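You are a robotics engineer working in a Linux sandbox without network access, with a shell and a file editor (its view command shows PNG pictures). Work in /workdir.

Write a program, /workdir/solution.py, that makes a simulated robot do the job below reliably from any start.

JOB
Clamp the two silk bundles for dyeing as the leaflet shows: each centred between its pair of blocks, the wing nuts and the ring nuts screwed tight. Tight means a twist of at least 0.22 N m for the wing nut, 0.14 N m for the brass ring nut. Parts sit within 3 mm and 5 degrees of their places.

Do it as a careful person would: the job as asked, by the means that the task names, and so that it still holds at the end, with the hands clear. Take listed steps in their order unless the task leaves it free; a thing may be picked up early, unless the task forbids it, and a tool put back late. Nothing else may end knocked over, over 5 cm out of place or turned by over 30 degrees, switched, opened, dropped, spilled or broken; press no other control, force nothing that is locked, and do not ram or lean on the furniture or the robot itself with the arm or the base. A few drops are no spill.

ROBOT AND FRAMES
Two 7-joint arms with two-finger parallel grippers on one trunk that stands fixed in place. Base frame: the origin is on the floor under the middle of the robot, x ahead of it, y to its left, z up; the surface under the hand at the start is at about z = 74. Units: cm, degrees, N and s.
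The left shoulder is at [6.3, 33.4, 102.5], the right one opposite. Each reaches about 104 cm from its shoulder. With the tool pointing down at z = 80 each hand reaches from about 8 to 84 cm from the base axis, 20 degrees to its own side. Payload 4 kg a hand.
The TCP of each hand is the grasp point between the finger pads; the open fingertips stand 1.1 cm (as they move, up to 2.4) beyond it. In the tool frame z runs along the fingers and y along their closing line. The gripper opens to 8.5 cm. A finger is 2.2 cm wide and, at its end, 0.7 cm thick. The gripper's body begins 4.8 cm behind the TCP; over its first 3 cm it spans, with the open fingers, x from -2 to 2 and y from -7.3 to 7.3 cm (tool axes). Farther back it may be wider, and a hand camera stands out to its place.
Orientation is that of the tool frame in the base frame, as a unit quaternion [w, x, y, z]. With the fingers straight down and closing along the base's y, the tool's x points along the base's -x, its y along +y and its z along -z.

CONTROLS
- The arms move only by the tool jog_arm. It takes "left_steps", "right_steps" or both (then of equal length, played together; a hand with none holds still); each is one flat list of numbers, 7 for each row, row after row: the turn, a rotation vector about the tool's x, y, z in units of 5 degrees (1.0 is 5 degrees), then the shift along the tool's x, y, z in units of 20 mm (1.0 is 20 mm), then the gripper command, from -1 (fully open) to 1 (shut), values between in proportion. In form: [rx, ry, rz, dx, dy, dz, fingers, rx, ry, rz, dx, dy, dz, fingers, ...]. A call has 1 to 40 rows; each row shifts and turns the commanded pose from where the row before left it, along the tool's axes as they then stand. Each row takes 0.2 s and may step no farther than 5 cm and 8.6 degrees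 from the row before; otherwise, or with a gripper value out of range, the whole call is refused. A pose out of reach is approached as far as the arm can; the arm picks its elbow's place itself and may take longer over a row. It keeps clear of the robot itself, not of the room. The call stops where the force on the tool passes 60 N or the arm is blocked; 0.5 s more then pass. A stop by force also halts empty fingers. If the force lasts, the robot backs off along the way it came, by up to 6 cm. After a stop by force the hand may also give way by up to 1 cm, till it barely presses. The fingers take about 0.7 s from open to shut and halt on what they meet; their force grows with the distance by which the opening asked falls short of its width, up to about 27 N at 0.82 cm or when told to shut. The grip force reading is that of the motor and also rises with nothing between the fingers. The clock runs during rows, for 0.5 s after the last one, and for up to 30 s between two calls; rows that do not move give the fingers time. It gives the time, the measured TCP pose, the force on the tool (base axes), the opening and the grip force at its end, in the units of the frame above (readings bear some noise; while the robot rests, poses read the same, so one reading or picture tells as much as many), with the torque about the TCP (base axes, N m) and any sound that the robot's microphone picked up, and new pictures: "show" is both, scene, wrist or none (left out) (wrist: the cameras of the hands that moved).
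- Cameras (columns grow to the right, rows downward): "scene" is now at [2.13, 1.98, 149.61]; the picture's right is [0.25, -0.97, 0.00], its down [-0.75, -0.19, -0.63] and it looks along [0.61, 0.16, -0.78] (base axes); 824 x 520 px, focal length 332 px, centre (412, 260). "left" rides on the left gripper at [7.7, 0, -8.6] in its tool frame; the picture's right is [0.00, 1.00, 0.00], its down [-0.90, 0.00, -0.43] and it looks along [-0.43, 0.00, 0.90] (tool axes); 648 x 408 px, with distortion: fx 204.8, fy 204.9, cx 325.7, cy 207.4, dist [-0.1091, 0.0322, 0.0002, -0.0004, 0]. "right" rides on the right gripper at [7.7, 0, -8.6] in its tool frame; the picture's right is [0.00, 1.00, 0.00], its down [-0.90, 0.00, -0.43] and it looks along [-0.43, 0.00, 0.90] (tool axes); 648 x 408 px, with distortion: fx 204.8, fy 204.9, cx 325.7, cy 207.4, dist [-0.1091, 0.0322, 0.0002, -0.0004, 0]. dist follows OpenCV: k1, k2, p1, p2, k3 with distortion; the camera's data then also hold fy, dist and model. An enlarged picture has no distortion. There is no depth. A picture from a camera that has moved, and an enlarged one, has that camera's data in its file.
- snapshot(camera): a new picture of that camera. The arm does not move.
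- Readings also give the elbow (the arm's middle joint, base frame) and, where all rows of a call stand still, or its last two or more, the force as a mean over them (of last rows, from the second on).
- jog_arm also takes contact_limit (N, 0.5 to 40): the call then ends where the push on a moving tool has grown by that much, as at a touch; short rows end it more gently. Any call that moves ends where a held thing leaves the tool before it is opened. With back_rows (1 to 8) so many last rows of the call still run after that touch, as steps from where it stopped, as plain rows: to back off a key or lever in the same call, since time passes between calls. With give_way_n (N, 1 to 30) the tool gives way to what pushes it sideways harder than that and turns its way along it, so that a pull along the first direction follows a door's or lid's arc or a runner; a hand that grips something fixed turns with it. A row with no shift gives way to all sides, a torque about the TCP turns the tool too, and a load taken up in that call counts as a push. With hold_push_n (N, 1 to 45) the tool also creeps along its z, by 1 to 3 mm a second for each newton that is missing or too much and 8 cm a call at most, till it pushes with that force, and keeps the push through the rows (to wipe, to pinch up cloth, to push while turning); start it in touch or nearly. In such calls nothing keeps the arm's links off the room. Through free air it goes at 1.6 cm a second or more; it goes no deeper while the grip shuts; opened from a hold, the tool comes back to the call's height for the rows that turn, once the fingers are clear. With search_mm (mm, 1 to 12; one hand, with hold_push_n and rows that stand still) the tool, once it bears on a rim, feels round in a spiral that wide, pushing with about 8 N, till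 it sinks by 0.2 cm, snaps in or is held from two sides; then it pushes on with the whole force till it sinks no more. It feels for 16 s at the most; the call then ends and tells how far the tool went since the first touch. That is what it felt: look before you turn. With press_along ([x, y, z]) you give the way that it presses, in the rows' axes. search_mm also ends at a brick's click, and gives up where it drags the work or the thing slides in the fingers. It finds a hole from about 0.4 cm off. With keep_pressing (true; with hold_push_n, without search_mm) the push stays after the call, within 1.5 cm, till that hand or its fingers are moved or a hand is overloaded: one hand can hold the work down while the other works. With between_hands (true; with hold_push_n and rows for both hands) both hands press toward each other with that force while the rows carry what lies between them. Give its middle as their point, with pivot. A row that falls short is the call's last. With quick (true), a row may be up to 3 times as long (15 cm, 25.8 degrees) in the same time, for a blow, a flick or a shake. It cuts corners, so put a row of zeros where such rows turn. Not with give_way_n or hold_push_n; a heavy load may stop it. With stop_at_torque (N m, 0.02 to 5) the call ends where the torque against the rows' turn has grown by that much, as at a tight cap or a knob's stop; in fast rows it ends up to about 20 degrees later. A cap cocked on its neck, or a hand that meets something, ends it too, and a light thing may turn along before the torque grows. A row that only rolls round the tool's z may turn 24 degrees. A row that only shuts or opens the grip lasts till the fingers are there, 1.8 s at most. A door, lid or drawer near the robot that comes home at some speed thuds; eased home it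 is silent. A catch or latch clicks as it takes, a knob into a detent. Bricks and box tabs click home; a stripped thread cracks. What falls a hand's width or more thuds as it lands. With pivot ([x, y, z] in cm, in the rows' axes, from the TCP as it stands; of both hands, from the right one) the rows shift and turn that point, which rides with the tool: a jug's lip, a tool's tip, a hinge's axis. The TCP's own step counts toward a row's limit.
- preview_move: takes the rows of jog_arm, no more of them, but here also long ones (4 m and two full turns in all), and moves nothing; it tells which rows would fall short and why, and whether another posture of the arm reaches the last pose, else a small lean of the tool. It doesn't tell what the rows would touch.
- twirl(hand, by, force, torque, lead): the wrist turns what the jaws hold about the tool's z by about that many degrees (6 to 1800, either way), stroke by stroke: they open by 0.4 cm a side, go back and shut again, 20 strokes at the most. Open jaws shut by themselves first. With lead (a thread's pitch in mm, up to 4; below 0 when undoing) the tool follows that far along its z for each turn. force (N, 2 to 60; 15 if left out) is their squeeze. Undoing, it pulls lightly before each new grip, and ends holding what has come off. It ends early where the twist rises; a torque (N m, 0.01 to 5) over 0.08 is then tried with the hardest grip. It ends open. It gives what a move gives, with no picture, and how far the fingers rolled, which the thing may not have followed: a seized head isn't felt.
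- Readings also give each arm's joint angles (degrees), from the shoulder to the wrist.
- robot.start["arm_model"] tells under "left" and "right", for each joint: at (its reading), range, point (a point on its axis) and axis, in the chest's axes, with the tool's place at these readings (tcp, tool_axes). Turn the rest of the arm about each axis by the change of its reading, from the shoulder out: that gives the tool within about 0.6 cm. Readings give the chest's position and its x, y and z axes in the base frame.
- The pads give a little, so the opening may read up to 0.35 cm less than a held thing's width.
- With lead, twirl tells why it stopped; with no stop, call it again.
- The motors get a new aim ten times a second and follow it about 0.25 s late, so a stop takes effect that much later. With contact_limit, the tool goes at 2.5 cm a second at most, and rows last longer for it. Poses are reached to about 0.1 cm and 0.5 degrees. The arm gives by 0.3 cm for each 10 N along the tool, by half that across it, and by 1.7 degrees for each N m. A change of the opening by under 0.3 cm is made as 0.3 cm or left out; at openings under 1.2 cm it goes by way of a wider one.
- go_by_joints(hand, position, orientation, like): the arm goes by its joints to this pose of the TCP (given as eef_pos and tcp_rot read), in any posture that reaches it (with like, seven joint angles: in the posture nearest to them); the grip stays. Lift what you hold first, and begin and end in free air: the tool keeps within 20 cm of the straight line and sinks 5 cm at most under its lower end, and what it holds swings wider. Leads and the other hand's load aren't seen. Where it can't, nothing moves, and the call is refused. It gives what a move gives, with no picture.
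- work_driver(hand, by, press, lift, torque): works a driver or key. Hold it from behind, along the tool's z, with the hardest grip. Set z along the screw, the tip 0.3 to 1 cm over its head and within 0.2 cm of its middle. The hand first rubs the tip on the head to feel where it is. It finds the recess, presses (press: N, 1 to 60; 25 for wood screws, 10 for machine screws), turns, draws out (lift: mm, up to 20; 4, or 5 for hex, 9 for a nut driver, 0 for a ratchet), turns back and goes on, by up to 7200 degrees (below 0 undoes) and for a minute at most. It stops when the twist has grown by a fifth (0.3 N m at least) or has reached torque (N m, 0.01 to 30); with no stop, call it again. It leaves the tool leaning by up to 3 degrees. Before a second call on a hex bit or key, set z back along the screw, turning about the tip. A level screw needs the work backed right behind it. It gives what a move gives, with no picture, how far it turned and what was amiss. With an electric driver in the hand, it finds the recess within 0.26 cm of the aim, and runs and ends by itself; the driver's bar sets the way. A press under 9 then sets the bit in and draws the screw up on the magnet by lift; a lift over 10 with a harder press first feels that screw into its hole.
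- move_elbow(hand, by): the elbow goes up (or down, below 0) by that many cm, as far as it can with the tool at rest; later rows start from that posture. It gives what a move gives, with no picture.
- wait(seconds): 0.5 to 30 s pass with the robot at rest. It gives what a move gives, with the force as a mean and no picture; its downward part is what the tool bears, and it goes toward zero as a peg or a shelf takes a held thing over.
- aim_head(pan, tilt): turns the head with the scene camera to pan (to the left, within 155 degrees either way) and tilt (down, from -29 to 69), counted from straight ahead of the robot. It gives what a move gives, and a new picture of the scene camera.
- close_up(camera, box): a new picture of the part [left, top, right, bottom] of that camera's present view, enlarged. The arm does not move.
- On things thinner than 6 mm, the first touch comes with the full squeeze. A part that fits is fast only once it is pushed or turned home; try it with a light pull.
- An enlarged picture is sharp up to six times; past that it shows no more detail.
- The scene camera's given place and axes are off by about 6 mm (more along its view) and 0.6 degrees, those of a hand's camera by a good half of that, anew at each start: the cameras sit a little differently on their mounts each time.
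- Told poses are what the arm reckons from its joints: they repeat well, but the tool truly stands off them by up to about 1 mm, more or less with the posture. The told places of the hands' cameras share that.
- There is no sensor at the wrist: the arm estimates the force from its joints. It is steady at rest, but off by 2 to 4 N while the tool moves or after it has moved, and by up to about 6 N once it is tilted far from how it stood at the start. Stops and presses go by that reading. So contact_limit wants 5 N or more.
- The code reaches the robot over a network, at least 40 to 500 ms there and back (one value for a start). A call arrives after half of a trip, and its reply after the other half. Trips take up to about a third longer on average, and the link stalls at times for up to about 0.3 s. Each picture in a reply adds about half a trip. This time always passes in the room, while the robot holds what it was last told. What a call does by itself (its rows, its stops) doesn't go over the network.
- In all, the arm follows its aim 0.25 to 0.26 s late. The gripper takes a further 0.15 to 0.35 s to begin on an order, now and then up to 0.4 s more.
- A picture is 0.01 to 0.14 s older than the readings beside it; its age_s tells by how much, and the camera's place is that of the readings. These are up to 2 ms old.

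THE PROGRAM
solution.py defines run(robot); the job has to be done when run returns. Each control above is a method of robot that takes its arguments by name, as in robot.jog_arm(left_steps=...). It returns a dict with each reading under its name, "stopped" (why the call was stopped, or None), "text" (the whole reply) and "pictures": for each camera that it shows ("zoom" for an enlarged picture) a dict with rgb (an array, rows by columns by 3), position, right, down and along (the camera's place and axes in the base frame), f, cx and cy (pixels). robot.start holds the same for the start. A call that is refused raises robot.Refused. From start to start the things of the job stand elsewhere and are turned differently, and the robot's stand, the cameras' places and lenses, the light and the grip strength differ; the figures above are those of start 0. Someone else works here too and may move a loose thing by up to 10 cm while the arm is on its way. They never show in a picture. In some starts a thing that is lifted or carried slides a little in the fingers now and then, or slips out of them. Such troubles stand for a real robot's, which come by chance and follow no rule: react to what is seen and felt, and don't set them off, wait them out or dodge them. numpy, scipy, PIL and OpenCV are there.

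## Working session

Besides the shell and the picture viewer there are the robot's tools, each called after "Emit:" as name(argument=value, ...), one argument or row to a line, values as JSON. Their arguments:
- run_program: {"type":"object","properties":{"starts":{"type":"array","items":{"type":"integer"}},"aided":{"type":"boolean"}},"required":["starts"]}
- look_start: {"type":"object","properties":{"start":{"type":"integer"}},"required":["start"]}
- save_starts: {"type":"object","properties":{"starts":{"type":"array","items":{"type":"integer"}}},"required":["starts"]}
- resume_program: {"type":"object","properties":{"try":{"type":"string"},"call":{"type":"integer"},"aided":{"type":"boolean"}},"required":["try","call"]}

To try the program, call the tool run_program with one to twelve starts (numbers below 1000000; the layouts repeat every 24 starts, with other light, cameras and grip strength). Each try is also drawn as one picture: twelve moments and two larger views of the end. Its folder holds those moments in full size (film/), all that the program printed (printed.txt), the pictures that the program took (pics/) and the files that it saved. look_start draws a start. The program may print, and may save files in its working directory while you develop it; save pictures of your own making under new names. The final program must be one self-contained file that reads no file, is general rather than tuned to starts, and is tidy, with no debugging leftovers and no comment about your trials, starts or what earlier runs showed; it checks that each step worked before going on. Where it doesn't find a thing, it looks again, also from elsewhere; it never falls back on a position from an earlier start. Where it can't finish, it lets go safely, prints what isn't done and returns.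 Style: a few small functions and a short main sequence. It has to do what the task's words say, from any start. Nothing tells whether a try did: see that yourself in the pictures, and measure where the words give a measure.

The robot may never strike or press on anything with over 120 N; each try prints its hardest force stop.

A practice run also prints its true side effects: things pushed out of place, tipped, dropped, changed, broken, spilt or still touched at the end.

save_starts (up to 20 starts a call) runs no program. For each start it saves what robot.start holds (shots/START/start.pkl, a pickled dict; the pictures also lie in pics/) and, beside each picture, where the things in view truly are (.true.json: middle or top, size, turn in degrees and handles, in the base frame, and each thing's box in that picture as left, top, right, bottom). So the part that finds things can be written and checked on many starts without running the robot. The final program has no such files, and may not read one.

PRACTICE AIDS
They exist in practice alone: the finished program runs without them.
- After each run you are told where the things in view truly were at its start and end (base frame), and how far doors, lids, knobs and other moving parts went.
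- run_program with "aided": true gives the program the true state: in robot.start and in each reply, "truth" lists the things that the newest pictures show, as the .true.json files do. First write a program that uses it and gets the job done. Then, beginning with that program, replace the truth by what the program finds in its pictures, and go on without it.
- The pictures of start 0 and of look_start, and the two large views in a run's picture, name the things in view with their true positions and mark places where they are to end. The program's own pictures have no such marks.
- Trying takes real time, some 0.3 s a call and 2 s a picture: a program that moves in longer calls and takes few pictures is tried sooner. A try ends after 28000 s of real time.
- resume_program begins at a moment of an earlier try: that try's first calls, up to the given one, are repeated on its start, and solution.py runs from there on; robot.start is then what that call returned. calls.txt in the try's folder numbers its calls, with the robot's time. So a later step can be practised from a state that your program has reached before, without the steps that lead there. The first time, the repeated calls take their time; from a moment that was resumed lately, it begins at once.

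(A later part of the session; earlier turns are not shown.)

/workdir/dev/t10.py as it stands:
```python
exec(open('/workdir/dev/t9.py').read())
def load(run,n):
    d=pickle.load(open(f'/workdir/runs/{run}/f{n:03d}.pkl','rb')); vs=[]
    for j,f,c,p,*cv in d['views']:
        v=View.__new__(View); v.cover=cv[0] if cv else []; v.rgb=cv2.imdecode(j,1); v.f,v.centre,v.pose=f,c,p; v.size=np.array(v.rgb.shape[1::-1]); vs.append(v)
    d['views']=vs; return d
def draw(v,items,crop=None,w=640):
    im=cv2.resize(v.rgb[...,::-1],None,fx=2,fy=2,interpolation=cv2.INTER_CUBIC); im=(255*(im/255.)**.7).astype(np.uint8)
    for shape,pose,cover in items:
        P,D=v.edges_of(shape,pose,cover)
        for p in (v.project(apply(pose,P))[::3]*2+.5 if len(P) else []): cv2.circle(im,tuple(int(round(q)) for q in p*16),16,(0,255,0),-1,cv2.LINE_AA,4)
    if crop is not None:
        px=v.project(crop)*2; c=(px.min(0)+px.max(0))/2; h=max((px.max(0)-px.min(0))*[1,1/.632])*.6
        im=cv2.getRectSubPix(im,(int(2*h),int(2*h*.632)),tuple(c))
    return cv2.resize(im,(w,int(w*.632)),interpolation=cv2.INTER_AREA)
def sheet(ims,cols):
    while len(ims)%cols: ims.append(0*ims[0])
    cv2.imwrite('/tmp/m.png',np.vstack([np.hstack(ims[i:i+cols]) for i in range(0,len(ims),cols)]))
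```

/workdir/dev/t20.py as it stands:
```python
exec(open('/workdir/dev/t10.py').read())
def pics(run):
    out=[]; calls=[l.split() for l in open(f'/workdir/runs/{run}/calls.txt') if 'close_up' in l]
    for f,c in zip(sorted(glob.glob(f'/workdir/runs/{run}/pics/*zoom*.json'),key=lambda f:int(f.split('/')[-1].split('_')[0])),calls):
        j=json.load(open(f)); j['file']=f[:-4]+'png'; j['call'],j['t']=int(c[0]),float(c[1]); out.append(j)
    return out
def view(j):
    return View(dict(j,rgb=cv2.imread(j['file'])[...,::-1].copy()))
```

View /tmp/m.png

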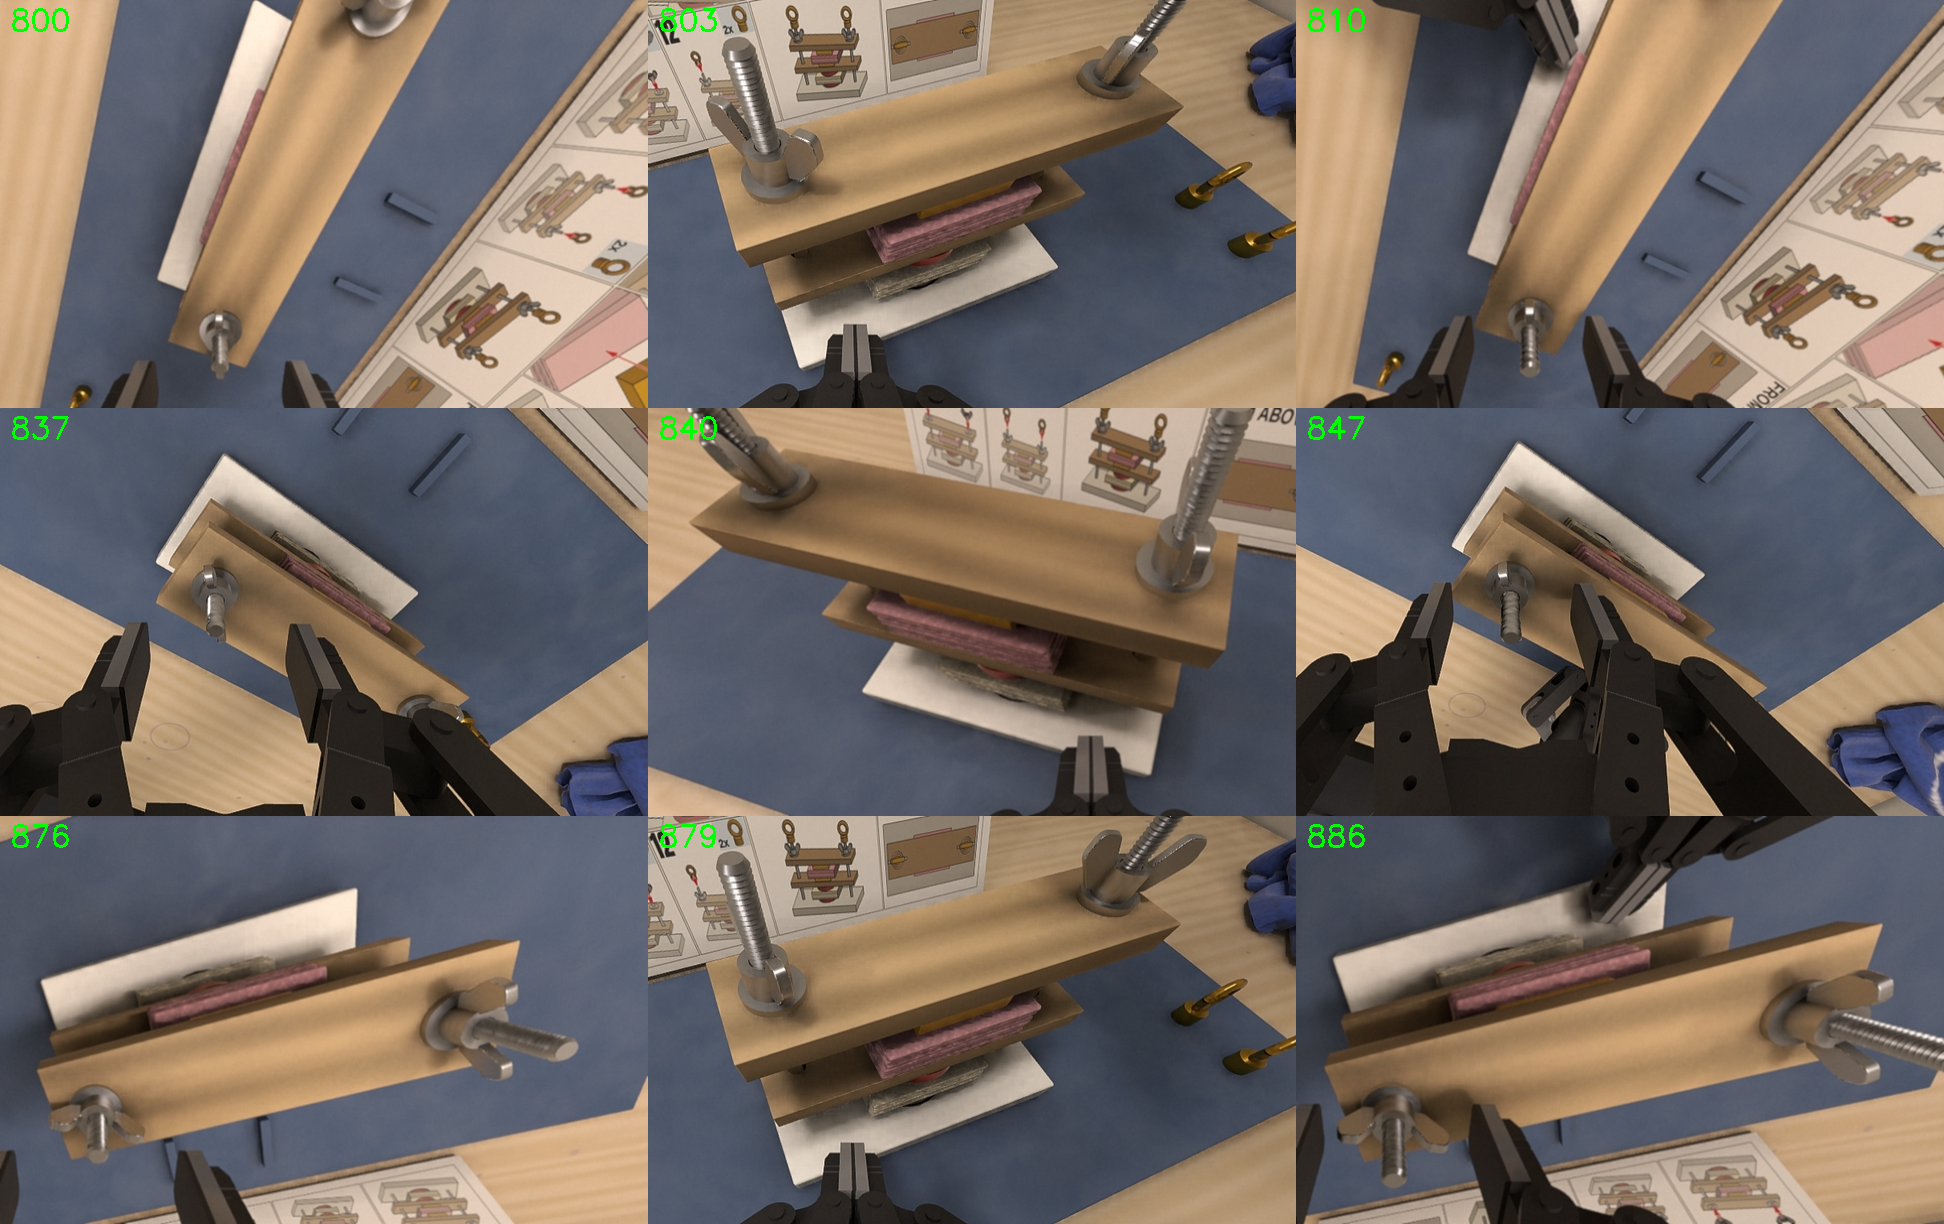

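```bash
cd /workdir; md5sum solution.py dev/solution_051.py; cat dev/p8*.py
```

```text
a4f1c78473572b21697414f1a5b8403c  solution.py
a4f1c78473572b21697414f1a5b8403c  dev/solution_051.py


# ---------------------------------------------------------------- screwing the nuts

WIDE = 5.4    # an opening at which the fingers can turn round either nut


def screw(bench, arm, nut, angle, **options):
    """Turns the hand clockwise about the nut in its fingers, sinking with the thread."""
    start = arm.pose
    axis = shift(*apply(start, (inv(start) @ bench.base.pose @ nut.pose)[:3, 3] * [1, 0, 1]))
    arm.follow([axis @ shift(z=-PITCH * a / 360) @ turn(z=-a) @ inv(axis) @ start
                for a in np.linspace(0, angle, int(angle / 8) + 3)[1:]], **options)
    nut.pose = nut.pose @ shift(z=-PITCH * angle / 360) @ turn(z=heading(arm.pose) - heading(start))
    nut.screwed += angle


def stroke_left(arm):
    return arm.roll(arm.pose) - arm.rolls[0] - 25


def height(bench, index):
    """How far a nut stands over its seat."""
    return (bench.fitted[index].pose - LEAFLET[index][1])[2, 3]


def touch(arm, tool):
    """Lowers the hand toward a pose till it bears lightly; how high it then stands."""
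    arm.move(shift(z=0.6 + (tool - arm.pose)[2, 3]) @ arm.pose, step=0.4)
    arm.settle(shift(z=0.6) @ tool)
    arm.jog([np.eye(4)] * 8, hold_push_n=6)
    return arm.pose[2, 3]


def feel_for_rod(bench, move):
    """Sets the held ring nut beside its aim, then at and round it, till the rod's tip enters its blind hole."""
    arm, place = move.arm, inv(bench.base.pose) @ move.goal
    for side in 1, -1, 1:
        tool = approach(bench, move, place)
        rim = touch(arm, tool @ shift(y=0.35 * side))
        if any(0.08 < rim - touch(arm, tool @ sidestep) < 0.35 for sidestep in SIDESTEPS):
            return place
    raise Trouble("the ring nut does not go onto its rod")


def start_nut(bench, move):
    """Sets the held nut on its rod and gives it its first turn, with a light push."""
    arm, kind = move.arm, move.part.kind
    nut = Part(kind, (feel_for_rod if kind is RING_NUT else bring)(bench, move))
    bench.fitted.append(nut)
    arm.held = None
    screw(bench, arm, nut, max(stroke_left(arm), 10.0), hold_push_n=6)


def nut_grasp(bench, arm, nut):
    """The tool pose on a nut from which the longest stroke can be made."""
    grasp = next(grasps(nut.kind.grips[0], (0,)))[1]
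    tools = [bench.base.pose @ nut.pose @ spin @ grasp for spin in nut.kind.spins]
    return min(tools, key=lambda tool: (arm.rolls[1] + 10 - arm.roll(tool)) % 360)


def regrip(bench, arm, index):
    """Opens, turns back, measures the nut on its rod and grips it again."""
    nut = bench.fitted[index]
    arm.open(WIDE)
    arm.move(shift(z=0.3) @ nut_grasp(bench, arm, nut), step=1.0)
    view = arm.look(bench.stack[index].corners, 1.5)
    bench.measure_base(arm, 0.5, [view])
    seen = bench.measure(arm, bench.stack[index], [0.002, 0.15, 0.3, 0, 0, 10], [view], range(-15, 46, 15))
    if seen is None:
        if nut.screwed < 270:
            bench.fitted.remove(nut)
        raise Trouble(f"the {nut.kind.name} is not to be seen on its rod")
    seen = inv(bench.base.pose) @ seen
    nut.pose = shift(nut.pose[0, 3], 0, seen[2, 3]) @ turn(z=heading(seen))
    arm.settle(nut_grasp(bench, arm, nut))
    arm.shut()
    if abs(arm.width - nut.kind.grips[0].width) > 0.3:
        raise Trouble(f"the fingers have not closed on the {nut.kind.name}")


def go_to_nut(bench, index):
    """Brings the nearer hand over a nut, unless it is there already."""
    nut = bench.fitted[index]
    there = [arm for arm in bench.arms if gap(arm.pose, nut_grasp(bench, arm, nut)) < 1]
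    if there:
        return there[0]
    arm = min(bench.arms, key=lambda arm: norm(arm.span(nut_grasp(bench, arm, nut))))
    arm.open(WIDE)
    bench.travel(arm, arm.within_reach(shift(z=3.5) @ nut_grasp(bench, arm, nut)))
    bench.measure_base(arm, 1.0)
    return arm


def run_down(bench, index):
    """Screws a nut down, half a turn at a time, till by eye or by the count of turns it is near its seat."""
    arm, nut = go_to_nut(bench, index), bench.fitted[index]
    while min(height(bench, index), nut.kind.let_go - PITCH * nut.screwed / 360) > 0.16:
        regrip(bench, arm, index)
        push = {"hold_push_n": 6} if height(bench, index) > nut.kind.let_go - 0.08 else {}
        screw(bench, arm, nut, stroke_left(arm), **push)
    arm.open(WIDE)


def steadying_pose(bench, arm, nut):
    """Where on the base shut fingers can bear on the plate's margin, clear of the hand that turns the nut."""
    relief, options = bench.relief(), []
    own_side = np.sign(apply(inv(bench.base.pose), arm.shoulder)[0])
    spots = [(6 * own_side, 4.1, 0), (0, 4.35, 5), (-6 * own_side, 4.1, 12)]
    for (x, y, cost), side, roll, lean in itertools.product(spots, (-1, 1), range(-40, 41, 10), (48, 55, 62)):
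        point = apply(bench.base.pose, [x, y * side, PLATE])
        tool = pointing_down(point, bearing(point - arm.shoulder) + roll, lean) @ shift(1.1, 0, -fingertip(0))
        skin = apply(inv(nut.pose) @ tool, gripper_skin(0.0, 0.0, 0.0))
        room = (norm(skin[:, :2], axis=1) - np.interp(skin[:, 2], [0, 4, 8, 10], [4, 7.3, 7.3, 10])).min()
        cost += strain(arm, tool @ shift(z=-1.2), relief, 0.0, 0.0, 0.0) / 2 + (roll / 20) ** 2
        cost += 2 * max(0.0, 4 - room) + max(0.0, 40 - norm(arm.span(tool))) / 3
        options.append((cost if room > 1 else np.inf, inv(bench.base.pose) @ tool))
    cost, tool = cheapest(options)
    if cost == np.inf:
        raise Trouble("there is no room to steady the base")
    return tool


@contextlib.contextmanager
def steadied(bench, arm, nut):
    """Holds the base down with one hand, so that it does not turn with the nut."""
    on_base = steadying_pose(bench, arm, nut)
    tool = bench.base.pose @ on_base
    back = -unit(tool[:2, 2])
    far, near = pointing_down(tool[:3, 3] + [*13 * back, 10], bearing(-back), 30), shift(*2 * back, 3) @ tool
    arm.shut()
    try:
        arm.move(far, near, step=1.5)
        bench.measure_base(arm, 1.0)
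        tool = bench.base.pose @ on_base
        arm.move(shift(z=1) @ tool, step=1.0)
        arm.feel_to(shift(z=-0.2) @ tool, 0.15)
        arm.jog([np.eye(4)] * 4, hold_push_n=16, keep_pressing=True,
                press_along=([*0.3 * back, -1] @ tool[:3, :3]).tolist())
        if gap(arm.pose, tool) > 0.8:
            raise Trouble("the steadying hand does not bear on the plate")
        yield
    finally:
        arm.move(shift(z=1.5) @ arm.pose, near, far, step=1.5)
        bench.park(arm)


def twist_home(bench, arm, index, lowest):
    """One stroke in small steps, down to a height at most; tells whether the nut has stood firm against its twist.

    The twist reading is rough, so the hand goes on till the reading stays well over the twist asked
    for, or till the seated nut begins to pry the fingers apart.
    """
    nut, twists = bench.fitted[index], [arm.twist]
    while stroke_left(arm) > 0 and height(bench, index) >= lowest:
        screw(bench, arm, nut, 10)
        twists.append(arm.twist)
        if arm.width > nut.kind.grips[0].width + 0.15 or min(twists[-2:]) - min(twists) > 0.9:
            return arm.twist - min(twists) > nut.kind.tight
    return False


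def tighten(bench, index, lowest=-np.inf, proofs=2):
    """Screws a nut on, with the base steadied, till it is tight or down to a height; tells whether it is tight.

    It counts as tight once it has stood firm in as many strokes running as proofs are asked for.
    """
    arm, nut, firm = go_to_nut(bench, index), bench.fitted[index], 0
    with steadied(bench, bench.other(arm), bench.stack[index]):
        try:
            for _ in range(14):
                regrip(bench, arm, index)
                firm = firm + 1 if twist_home(bench, arm, index, lowest) else 0
                if firm == proofs or height(bench, index) < lowest:
                    break
            else:
                raise Trouble(f"the {nut.kind.name} does not come tight")
        finally:
            arm.open(WIDE)
    arm.move(bench.aloft(arm, arm.pose), step=1.5)
    if firm and height(bench, index) > 0.4:
        raise Trouble(f"the {nut.kind.name} sticks above its seat")
    return firm == proofs


def tighten_evenly(bench, *pair):
    """Tightens the wing nuts by short turns till both stand firm; a tilted bar would squeeze the blocks aside."""
    (other, index), was_tight = sorted(pair, key=lambda index: height(bench, index)), False
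    for _ in range(24):
        tight = tighten(bench, index, height(bench, other) - (0.1 if was_tight else 0.02), proofs=1)
        if tight and was_tight:
            return
        index, other, was_tight = other, index, tight
    raise Trouble("the wing nuts do not come tight")
```

```bash
cd /workdir; cat dev/p9*.py; cat dev/t21.py; cat dev/sub.py; cat dev/build.sh; wc -l dev/p*.py
```

```text
# ---------------------------------------------------------------- the job

def get_ready(bench):
    """Brings the arms to rest with their elbows up, calibrates the hand cameras and finds everything."""
    for arm in bench.arms:
        arm.go_by_joints(arm.rest)
        arm.parked = True
    for arm in bench.arms:
        if not arm.calibrate():
            arm.move(shift(y=-0.5 * arm.rest[1, 3]) @ arm.rest)
            if not arm.calibrate():
                raise Trouble(f"the {arm.side} camera does not see its fingers")
    bench.find_base()
    bench.take_stock()
    for kind in bench.missing():
        bench.find(kind, bench.base.centre)


def clear_the_way(bench):
    """Moves to a free spot any washer or nut that the finished stack would shut in."""
    tower = [Part(kind, bench.base.pose @ place) for kind, place in LEAFLET if kind not in HARDWARE]
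    for part in [part for part in bench.loose if part.kind in HARDWARE]:
        for _ in range(4):
            later = bench.relief(part, tower)
            spots = list(itertools.islice(free_spots(bench, part.kind, later), 30))
            if plan_move(bench, part, part.pose, False, later)[0] < np.inf:
                break
            goal = min(spots, key=lambda pose: plan_move(bench, Part(part.kind, pose), pose, False, later)[0])
            cost, move = plan_move(bench, part, goal, False, bench.relief(part))
            if cost < np.inf and take(bench, move):
                set_down(bench, move.arm, move.goal)
                break


def goal_for(bench, kind):
    """Where the next part of a kind is to be let go."""
    place = next(place for wanted, place in LEAFLET[len(bench.fitted):] if wanted is kind)
    return bench.base.pose @ shift(z=kind.let_go) @ place


def assemble(bench, count):
    """Puts the leaflet's parts on the base, in order, till there are so many."""
    for _ in range(8 * count):
        if len(bench.fitted) >= count:
            return
        kind = LEAFLET[len(bench.fitted)][0]
        parts = [part for part in bench.loose if part.kind is kind]
        if not parts:
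            raise Trouble(f"no {kind.name} is to be seen")
        move = plan(bench, parts, goal_for(bench, kind))
        if not take(bench, move):
            continue
        if not move.final:
            set_down(bench, move.arm, move.goal)
        elif kind in NUTS:
            start_nut(bench, move)
        else:
            lay(bench, move)
    raise Trouble("the stack does not grow")


def put_on_nut(bench, index):
    assemble(bench, index + 1)
    run_down(bench, index)


def free_hand(bench, arm):
    if arm.held:
        set_aside(bench, arm)
    else:
        arm.open(max(arm.width, 2.6) + 0.8)
    arm.move(bench.aloft(arm, arm.pose), step=1.5)
    bench.park(arm)


def look_at_base(bench):
    """Measures the base anew from three sides, or finds it again; the arm and its views."""
    arm, views = bench.survey(bench.base.centre, 12)
    try:
        for slack in 2.0, 0.5:
            bench.measure_base(arm, slack, views[:2])
    except Trouble:
        bench.find_base()
        raise
    return arm, views


def top_sits(bench):
    """Whether the block or bundle on top of the stack, if there is one, is still in its place."""
    if not bench.fitted or bench.fitted[-1].kind in ON_RODS:
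        return True
    arm, views = look_at_base(bench)
    seen = measure_laid(bench, arm, bench.stack[-1], views)
    return seen is not None and sits(seen, bench.stack[-1].pose, 0.16)


def on_its_rod(bench, part):
    """Whether the part that is due next has dropped onto its rod."""
    kind, place = LEAFLET[len(bench.fitted)]
    error = inv(bench.base.pose @ place) @ part.pose
    return (part.kind is kind and kind in ON_RODS and tilt(error) < 8 and norm(error[:2, 3]) < 0.5
            and abs(error[2, 3]) < 0.5 + kind.let_go * (kind in NUTS))


def clear_strays(bench, near):
    """Finds the missing parts, and moves those that lie on something or have fallen over to free spots."""
    for _ in range(8):
        for kind in bench.missing():
            bench.find(kind, near)
        stray = max(filter(bench.astray, bench.loose), key=lambda part: part.centre[2], default=None)
        if stray is None:
            return
        if on_its_rod(bench, stray):
            place = LEAFLET[len(bench.fitted)][1]
            bench.fitted.append(Part(stray.kind, levelled(inv(bench.base.pose) @ stray.pose)))
            bench.fitted[-1].pose[:2, 3] = place[:2, 3]
            bench.loose.remove(stray)
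            continue
        move = plan(bench, [stray], goal_for(bench, stray.kind))
        if take(bench, move):
            set_down(bench, move.arm, move.goal)
            near = move.goal[:3, 3]
    raise Trouble("a part will not lie flat")


def recover(bench):
    """After a trouble: empties the hands, finds what has been lost, clears it away and checks the clamp."""
    busy = [arm for arm in bench.arms if not arm.parked]
    near = busy[0].pose[:3, 3] if busy else bench.base.centre
    for arm in busy:
        free_hand(bench, arm)
    look_at_base(bench)
    clear_strays(bench, near)
    while not top_sits(bench):
        bench.fitted.pop()
        clear_strays(bench, bench.base.centre)


PATIENCE = 6    # the job is given up when the same trouble has come so many times
STEPS = [("finding the parts", get_ready), ("freeing shut-in parts", clear_the_way),
         ("stacking blocks, bundles, bars and washers", assemble, 10),
         ("putting on the first wing nut", put_on_nut, 10), ("putting on the second wing nut", put_on_nut, 11),
         ("tightening the wing nuts", tighten_evenly, 10, 11),
         ("putting on the first ring nut", put_on_nut, 12), ("tightening the first ring nut", tighten, 12),
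         ("putting on the second ring nut", put_on_nut, 13), ("tightening the second ring nut", tighten, 13)]


def run(robot):
    bench, steps, troubles, upset = Bench(robot), list(STEPS), Counter(), False
    failures = Trouble, robot.Refused, ValueError, IndexError, cv2.error
    while steps and max(troubles.values(), default=0) < PATIENCE:
        _, action, *arguments = steps[0]
        try:
            if upset and action is not get_ready:
                recover(bench)
            action(bench, *arguments)
            steps, upset = steps[1:], False
        except failures as trouble:
            print("Trouble:", trouble)
            troubles[str(trouble).split(":")[0]] += 1
            upset = True
    for arm in bench.arms:
        with contextlib.suppress(*failures):
            if bench.base and not arm.parked:
                free_hand(bench, arm)
            bench.park(arm)
    print("Not done: " + "; ".join(step[0] for step in steps) if steps else "The clamp is built and tight.")
exec(open('/workdir/dev/t20.py').read())
def corrections(P):
    out=[]
    for j in P[:2]:
        v=view(j); tool=v.pose@inv(MOUNT)
        fit=max((Fit([v],finger_pads(w),tool,[0.9,0.9,1.2,0.5,0.5,0.6],v.pose) for w in (6.0,)),key=lambda f:f.support)
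        out.append(inv(v.pose)@tool@inv(fit.pose)@v.pose)
    return out
def base0(P):
    v=view(P[4]); c=v.on_plane(v.size/2,75+6)
    return max((Fit([v],BASE.shape,shift(c[0],c[1],74.9)@turn(z=90+y),[3,3,1,.6,.6,10]) for y in (-10,0,10)),key=lambda f:f.support).pose
def sub(f,a,b):
    import glob
    f=glob.glob('/workdir/dev/'+f+'*.py')[0]; s=open(f).read(); assert s.count(a)==1,(f,a,s.count(a)); open(f,'w').write(s.replace(a,b))
def redef(f,name,new):
    import glob,re
    f=glob.glob('/workdir/dev/'+f+'*.py')[0]; s=open(f).read()
    m=re.search(r'^( *)(def|class) '+name+r'\b.*\n(?:(?:\1 .*|)\n)*',s,re.M); assert m,name
    body=m.group(0); tail=body[len(body.rstrip('\n')):]
    open(f,'w').write(s[:m.start()]+(new.strip('\n')+tail if new else '')+s[m.end():])
#!/bin/sh
# ./dev/build.sh [extra dev files...]  -> solution.py
cd /workdir && cat dev/p[1-9]_*.py "$@" > solution.py && python3 -m py_compile solution.py && wc -l solution.py
  243 dev/p1_geometry.py
  185 dev/p2_vision.py
  113 dev/p3_search.py
  180 dev/p4_arm.py
  224 dev/p5_bench.py
  170 dev/p6_plan.py
  191 dev/p7_carry.py
  194 dev/p8_nuts.py
  169 dev/p9_job.py
    4 dev/peek.py
 1673 total
```

```bash
cd /workdir; cat dev/p5*.py; cat dev/t20.py
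```

```text
# ---------------------------------------------------------------- what is where on the bench

ON_MAT = (0, 19, 0), (0, -19, 0)
BESIDE_MAT = [(-8, y, -MAT_THICKNESS) for y in (-30, 0, 30)]


class Relief:
    """A height map of the bench, for testing whether something stays clear of all that stands on it."""
    CELL, HALF = 0.15, 400

    def __init__(self, mat, parts):
        self.origin = inv(mat)
        y, x = (np.mgrid[-self.HALF:self.HALF, -self.HALF:self.HALF] * self.CELL)
        self.heights = np.where((np.abs(x) < MAT[0]) & (np.abs(y) < MAT[1]), 0, -MAT_THICKNESS)
        leaflet = np.where(np.abs(y) < 21, np.minimum(4 * (x - MAT[0] - 2.5), 30), -MAT_THICKNESS)
        triangles = apply(self.origin, np.concatenate([part.triangles for part in parts]))
        for triangle in triangles[np.argsort(triangles[..., 2].max(1))]:
            cv2.fillConvexPoly(self.heights, self.cells(triangle), triangle[:, 2].max())
        self.heights = np.maximum(self.heights, leaflet)

    def cells(self, points):
        return np.clip(points[:, :2] / self.CELL + self.HALF + 0.5, 0, 2 * self.HALF - 1).astype(np.int32)

    def clears(self, pose, points):
        points = apply(self.origin @ pose, points)
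        columns, rows = self.cells(points).T
        return (points[:, 2] > self.heights[rows, columns] - 0.15).all()


class Bench:
    """Both arms, and the mat, the base and the parts as they were last seen."""

    def __init__(self, robot):
        self.robot, self.arms = robot, [Arm(robot, "left"), Arm(robot, "right")]
        self.head_correction = np.eye(4)
        self.mat = self.base = None
        self.loose, self.rails = [], []
        self.finds = []     # where searches have ended
        self.fitted = []    # Parts posed in the base's frame, in the leaflet's order

    @property
    def stack(self):
        return [Part(part.kind, self.base.pose @ part.pose) for part in self.fitted]

    @property
    def things(self):
        return [self.base, *self.stack, *self.rails, *self.loose]

    def relief(self, without=None, extra=()):
        return Relief(self.mat, [part for part in [*self.things, *extra] if part is not without])

    def missing(self):
        """The kinds of the parts that are still needed and whose whereabouts are not known."""
        needed = Counter(kind for kind, _ in LEAFLET[len(self.fitted):])
        return list((needed - Counter(part.kind for part in self.loose)).elements())

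    def astray(self, part):
        """Whether a loose part has fallen over, or lies on the base or on another part."""
        return tilt(part.pose) > 8 or (part.pose - self.mat)[2, 3] > 0.6 + RAIL * (part.kind is WASHER)

    def over_rods(self, arm, tool, clearance):
        """The tool pose raised till the hand and what it holds are this far over the rods."""
        points = [gripper_skin(1.0, 8.5, 0.0)] + ([arm.held.corners] if arm.held else [])
        rise = self.mat[2, 3] + ROD_TOP + clearance - apply(tool, np.concatenate(points))[:, 2].min()
        return arm.within_reach(shift(z=max(rise, 0.0)) @ tool)

    def aloft(self, arm, tool):
        """The tool pose raised so far that the hand can travel over everything on the bench."""
        tallest = max(part.corners[:, 2].max() for part in self.things) - self.base.corners[:, 2].max()
        return self.over_rods(arm, tool, 2.0 + tallest)

    def park(self, arm):
        if not arm.parked:
            arm.move(self.aloft(arm, arm.pose) if self.base else arm.pose, arm.rest)
            arm.go_by_joints(arm.rest)
            arm.parked = True

    def other(self, arm):
        return self.arms[arm is self.arms[0]]

    def travel(self, arm, tool):
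        """Takes one hand up, across and down to a pose, with the other hand out of the way."""
        self.park(self.other(arm))
        arm.move(self.aloft(arm, arm.pose), self.aloft(arm, tool))
        arm.move(tool, step=1.1)

    def measure(self, arm, part, spread, views=(), yaws=(0,)):
        """The part's pose as a hand camera sees it, near the pose it is thought to have; else None.

        spread is as for a Fit, in level axes with x toward the camera's side of the hand; the part
        is tried turned by each of the yaws.
        """
        views = views or [arm.look(part.corners, spread[0] + 0.8)]
        near = [p.triangles for p in [self.base] + self.stack + self.loose if 1e-6 < gap(p.pose, part.pose) < 20]
        spread = np.array(spread) * [1, 1, 1, 1, 1, part.kind.period > 0]
        frame = shift(*part.pose[:3, 3]) @ turn(z=heading(arm.pose))
        fits = [Fit(views, part.kind.shape, part.pose @ turn(z=yaw), spread, frame, near) for yaw in yaws]
        fit = max(fits, key=lambda fit: fit.support)
        return fit.pose if fit.support > 0.55 * part.kind.clarity else None

    def base_view(self, arm, slack):
        view = arm.look(self.base.corners, 1 + slack)
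        view.cover += [apply(arm.pose, arm.held.triangles)] if arm.held else []
        return view

    def measure_base(self, arm, slack, views=()):
        """Brings the base's pose up to date from where the hand is; slack is how far it may be off."""
        pose = self.measure(arm, Part(BASE, levelled(self.base.pose)), [slack, slack, slack / 2, 0.6, 0.6, 4 * slack],
                            [self.base_view(arm, slack), *views])
        if pose is None:
            raise Trouble("the base is not where it was")
        self.base.pose = pose

    def head_view(self, whole, middle, radius):
        corners = middle + radius * np.array([(-1, -1, 0), (1, -1, 0), (1, 1, 0), (-1, 1, 0)])
        return View(close_up(self.robot, "scene", whole, corners, 0), self.head_correction)

    def aim_head(self, pan):
        for arm in self.arms:
            self.park(arm)
        return View(self.robot.aim_head(pan=pan, tilt=50)["pictures"]["scene"], self.head_correction)

    def find_base(self):
        """Finds the mat and the base with the head, measures the base with a hand and aligns the head to it."""
        level = 74 + MAT_THICKNESS if self.mat is None else self.mat[2, 3]
        for pan in 5, 30, -20:
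            whole = self.aim_head(pan)
            mat = find_mat(whole, np.array([60, 0, level]))
            view = mat is not None and self.head_view(whole, mat[:3, 3], 24)
            found = view and sightings(view, BASE, mat[:3, 3], 16)
            if found:
                break
        else:
            raise Trouble("the mat with the base is not in sight")
        seen = max(found, key=lambda sighting: sighting[0])[1].pose
        outward = self.base.pose[:3, 0] if self.fitted else seen[:3, 3] * [0, 1, 0]
        seen = max((seen @ spin for spin in BASE.spins), key=lambda pose: pose[:3, 0] @ outward)
        self.mat, self.base = mat, Part(BASE, seen)
        tool = pointing_down(seen[:3, 3] + [-8, 0, ROD_TOP + 6], 0, 25)
        arm = min(self.arms, key=lambda arm: norm(arm.span(tool)))
        self.travel(arm, tool)
        for slack in 3.5, 0.6:
            self.measure_base(arm, slack)
        fix = self.base.pose @ inv(seen)
        self.head_correction = self.head_correction @ inv(view.pose) @ fix @ view.pose
        whole.pose = fix @ whole.pose
        mat = find_mat(whole, self.base.pose[:3, 3])
        self.mat = self.mat if mat is None else mat

    def head_sightings(self, kinds, spots):
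        """The parts of some kinds that the head sees lying flat round spots in the mat's frame, clearest first."""
        whole, found = self.aim_head(5), []
        for middle in apply(self.mat, spots):
            view = self.head_view(whole, middle, 24).overlooking(self.things, self.mat)
            for kind in dict.fromkeys(kinds):
                found += sightings(view, kind, middle + [0, 0, RAIL * (kind is WASHER)], 23)
        return [part for _, part in sorted(found, key=lambda sighting: -sighting[0])]

    def take_stock(self):
        """Notes the parts as they have been laid out on the mat."""
        self.loose, self.rails = [], []
        for part in self.head_sightings(self.missing(), ON_MAT):
            room = all(gap(p.pose, part.pose) > 0.6 * min(p.kind.shape.radius + part.kind.shape.radius, 6)
                       for p in self.loose)
            if room and part.kind in self.missing():
                self.loose.append(Part(part.kind, part.pose if tilt(part.pose) > 3 else levelled(part.pose)))
        self.rails = [Part(WASHER_RAIL, shift(*(part.pose - self.mat)[:2, 3]) @ self.mat)
                      for part in self.loose if part.kind is WASHER]

    def survey(self, point, margin):
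        """Looks at a point and a margin round it from three sides with the nearer hand; the arm and its views."""
        height = self.mat[2, 3] + ROD_TOP + 7
        tools = [pointing_down([*point[:2] + side, height], 0, 22) for side in ((-3, -8), (-13, 0), (-3, 8))]
        arm, views = min(self.arms, key=lambda arm: abs(norm(arm.span(tools[1])) - 45)), []
        arm.open(8.5)
        for tool in tools:
            self.travel(arm, arm.within_reach(tool))
            views.append(arm.look(point[None], margin))
        return arm, views

    def leads(self, kind, near):
        """Points at which a part lost near a point may be: at its place, round that point, anywhere else."""
        def round_about(point):
            middle = np.r_[point[:2], self.mat[2, 3]]
            return strangers(self.unexplained(self.survey(middle, 18)[1]), kind, middle)

        due, place = LEAFLET[len(self.fitted)]
        on_stack = Part(kind, self.base.pose @ place).centre
        if kind is due and norm((near - on_stack)[:2]) < 12:
            yield on_stack
        yield from round_about(near)
        for spots in ON_MAT, BESIDE_MAT:
            yield from [part.centre for part in self.head_sightings([kind], spots)[:2]]
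        for point in apply(self.mat, [(-3, 0, 0), (-3, -26, 0), (-3, 26, 0), (-14, 20, 0), (-14, -20, 0)]):
            yield from round_about(point)

    def unexplained(self, views):
        return [view.overlooking([Part(BOARD, self.mat), *self.things], self.mat) for view in views]

    def examine(self, kind, lead):
        """The part of this kind that lies at a point and is not known yet; None if there is none."""
        views = self.survey(lead, 1.3 * kind.shape.radius + 3)[1]
        flat = shift(*lead) @ turn(z=heading(self.base.pose)) @ shift(z=-kind.shape.height / 2)
        cover = [p.triangles for p in self.things if gap(p.pose, flat) < 20]
        fit = max((fit_at_rest(views, Part(kind, guess), cover)
                   for guess in (flat, fit_any_way_up(self.unexplained(views), kind, lead))), key=lambda f: f.support)
        part = Part(kind, fit.pose)
        known = any(p.kind is kind and norm(p.centre - part.centre) < 1.5 for p in self.things)
        if not known and max(merit(view, kind, fit, 0.9) for view in views) > 0.65:
            level = part.corners[:, 2].min() - self.mat[2, 3]
            return Part(kind, shift(z=-level * (abs(level) < 0.35)) @ part.pose)

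    def find(self, kind, near):
        """Searches for a missing part and notes how it lies. A place that has twice been in vain comes last."""
        leads = (lead for lead in self.leads(kind, near) if (np.abs(apply(inv(self.mat), lead)[:2]) < MAT + 14).all())
        part = None
        for part in filter(None, (self.examine(kind, lead) for lead in leads)):
            if sum(norm(part.centre - point) < 2.5 for point in self.finds) < 2:
                break
        if part:
            self.loose.append(part)
            self.finds.append(part.centre)
exec(open('/workdir/dev/t10.py').read())
def pics(run):
    out=[]; calls=[l.split() for l in open(f'/workdir/runs/{run}/calls.txt') if 'close_up' in l]
    for f,c in zip(sorted(glob.glob(f'/workdir/runs/{run}/pics/*zoom*.json'),key=lambda f:int(f.split('/')[-1].split('_')[0])),calls):
        j=json.load(open(f)); j['file']=f[:-4]+'png'; j['call'],j['t']=int(c[0]),float(c[1]); out.append(j)
    return out
def view(j):
    return View(dict(j,rgb=cv2.imread(j['file'])[...,::-1].copy()))
```

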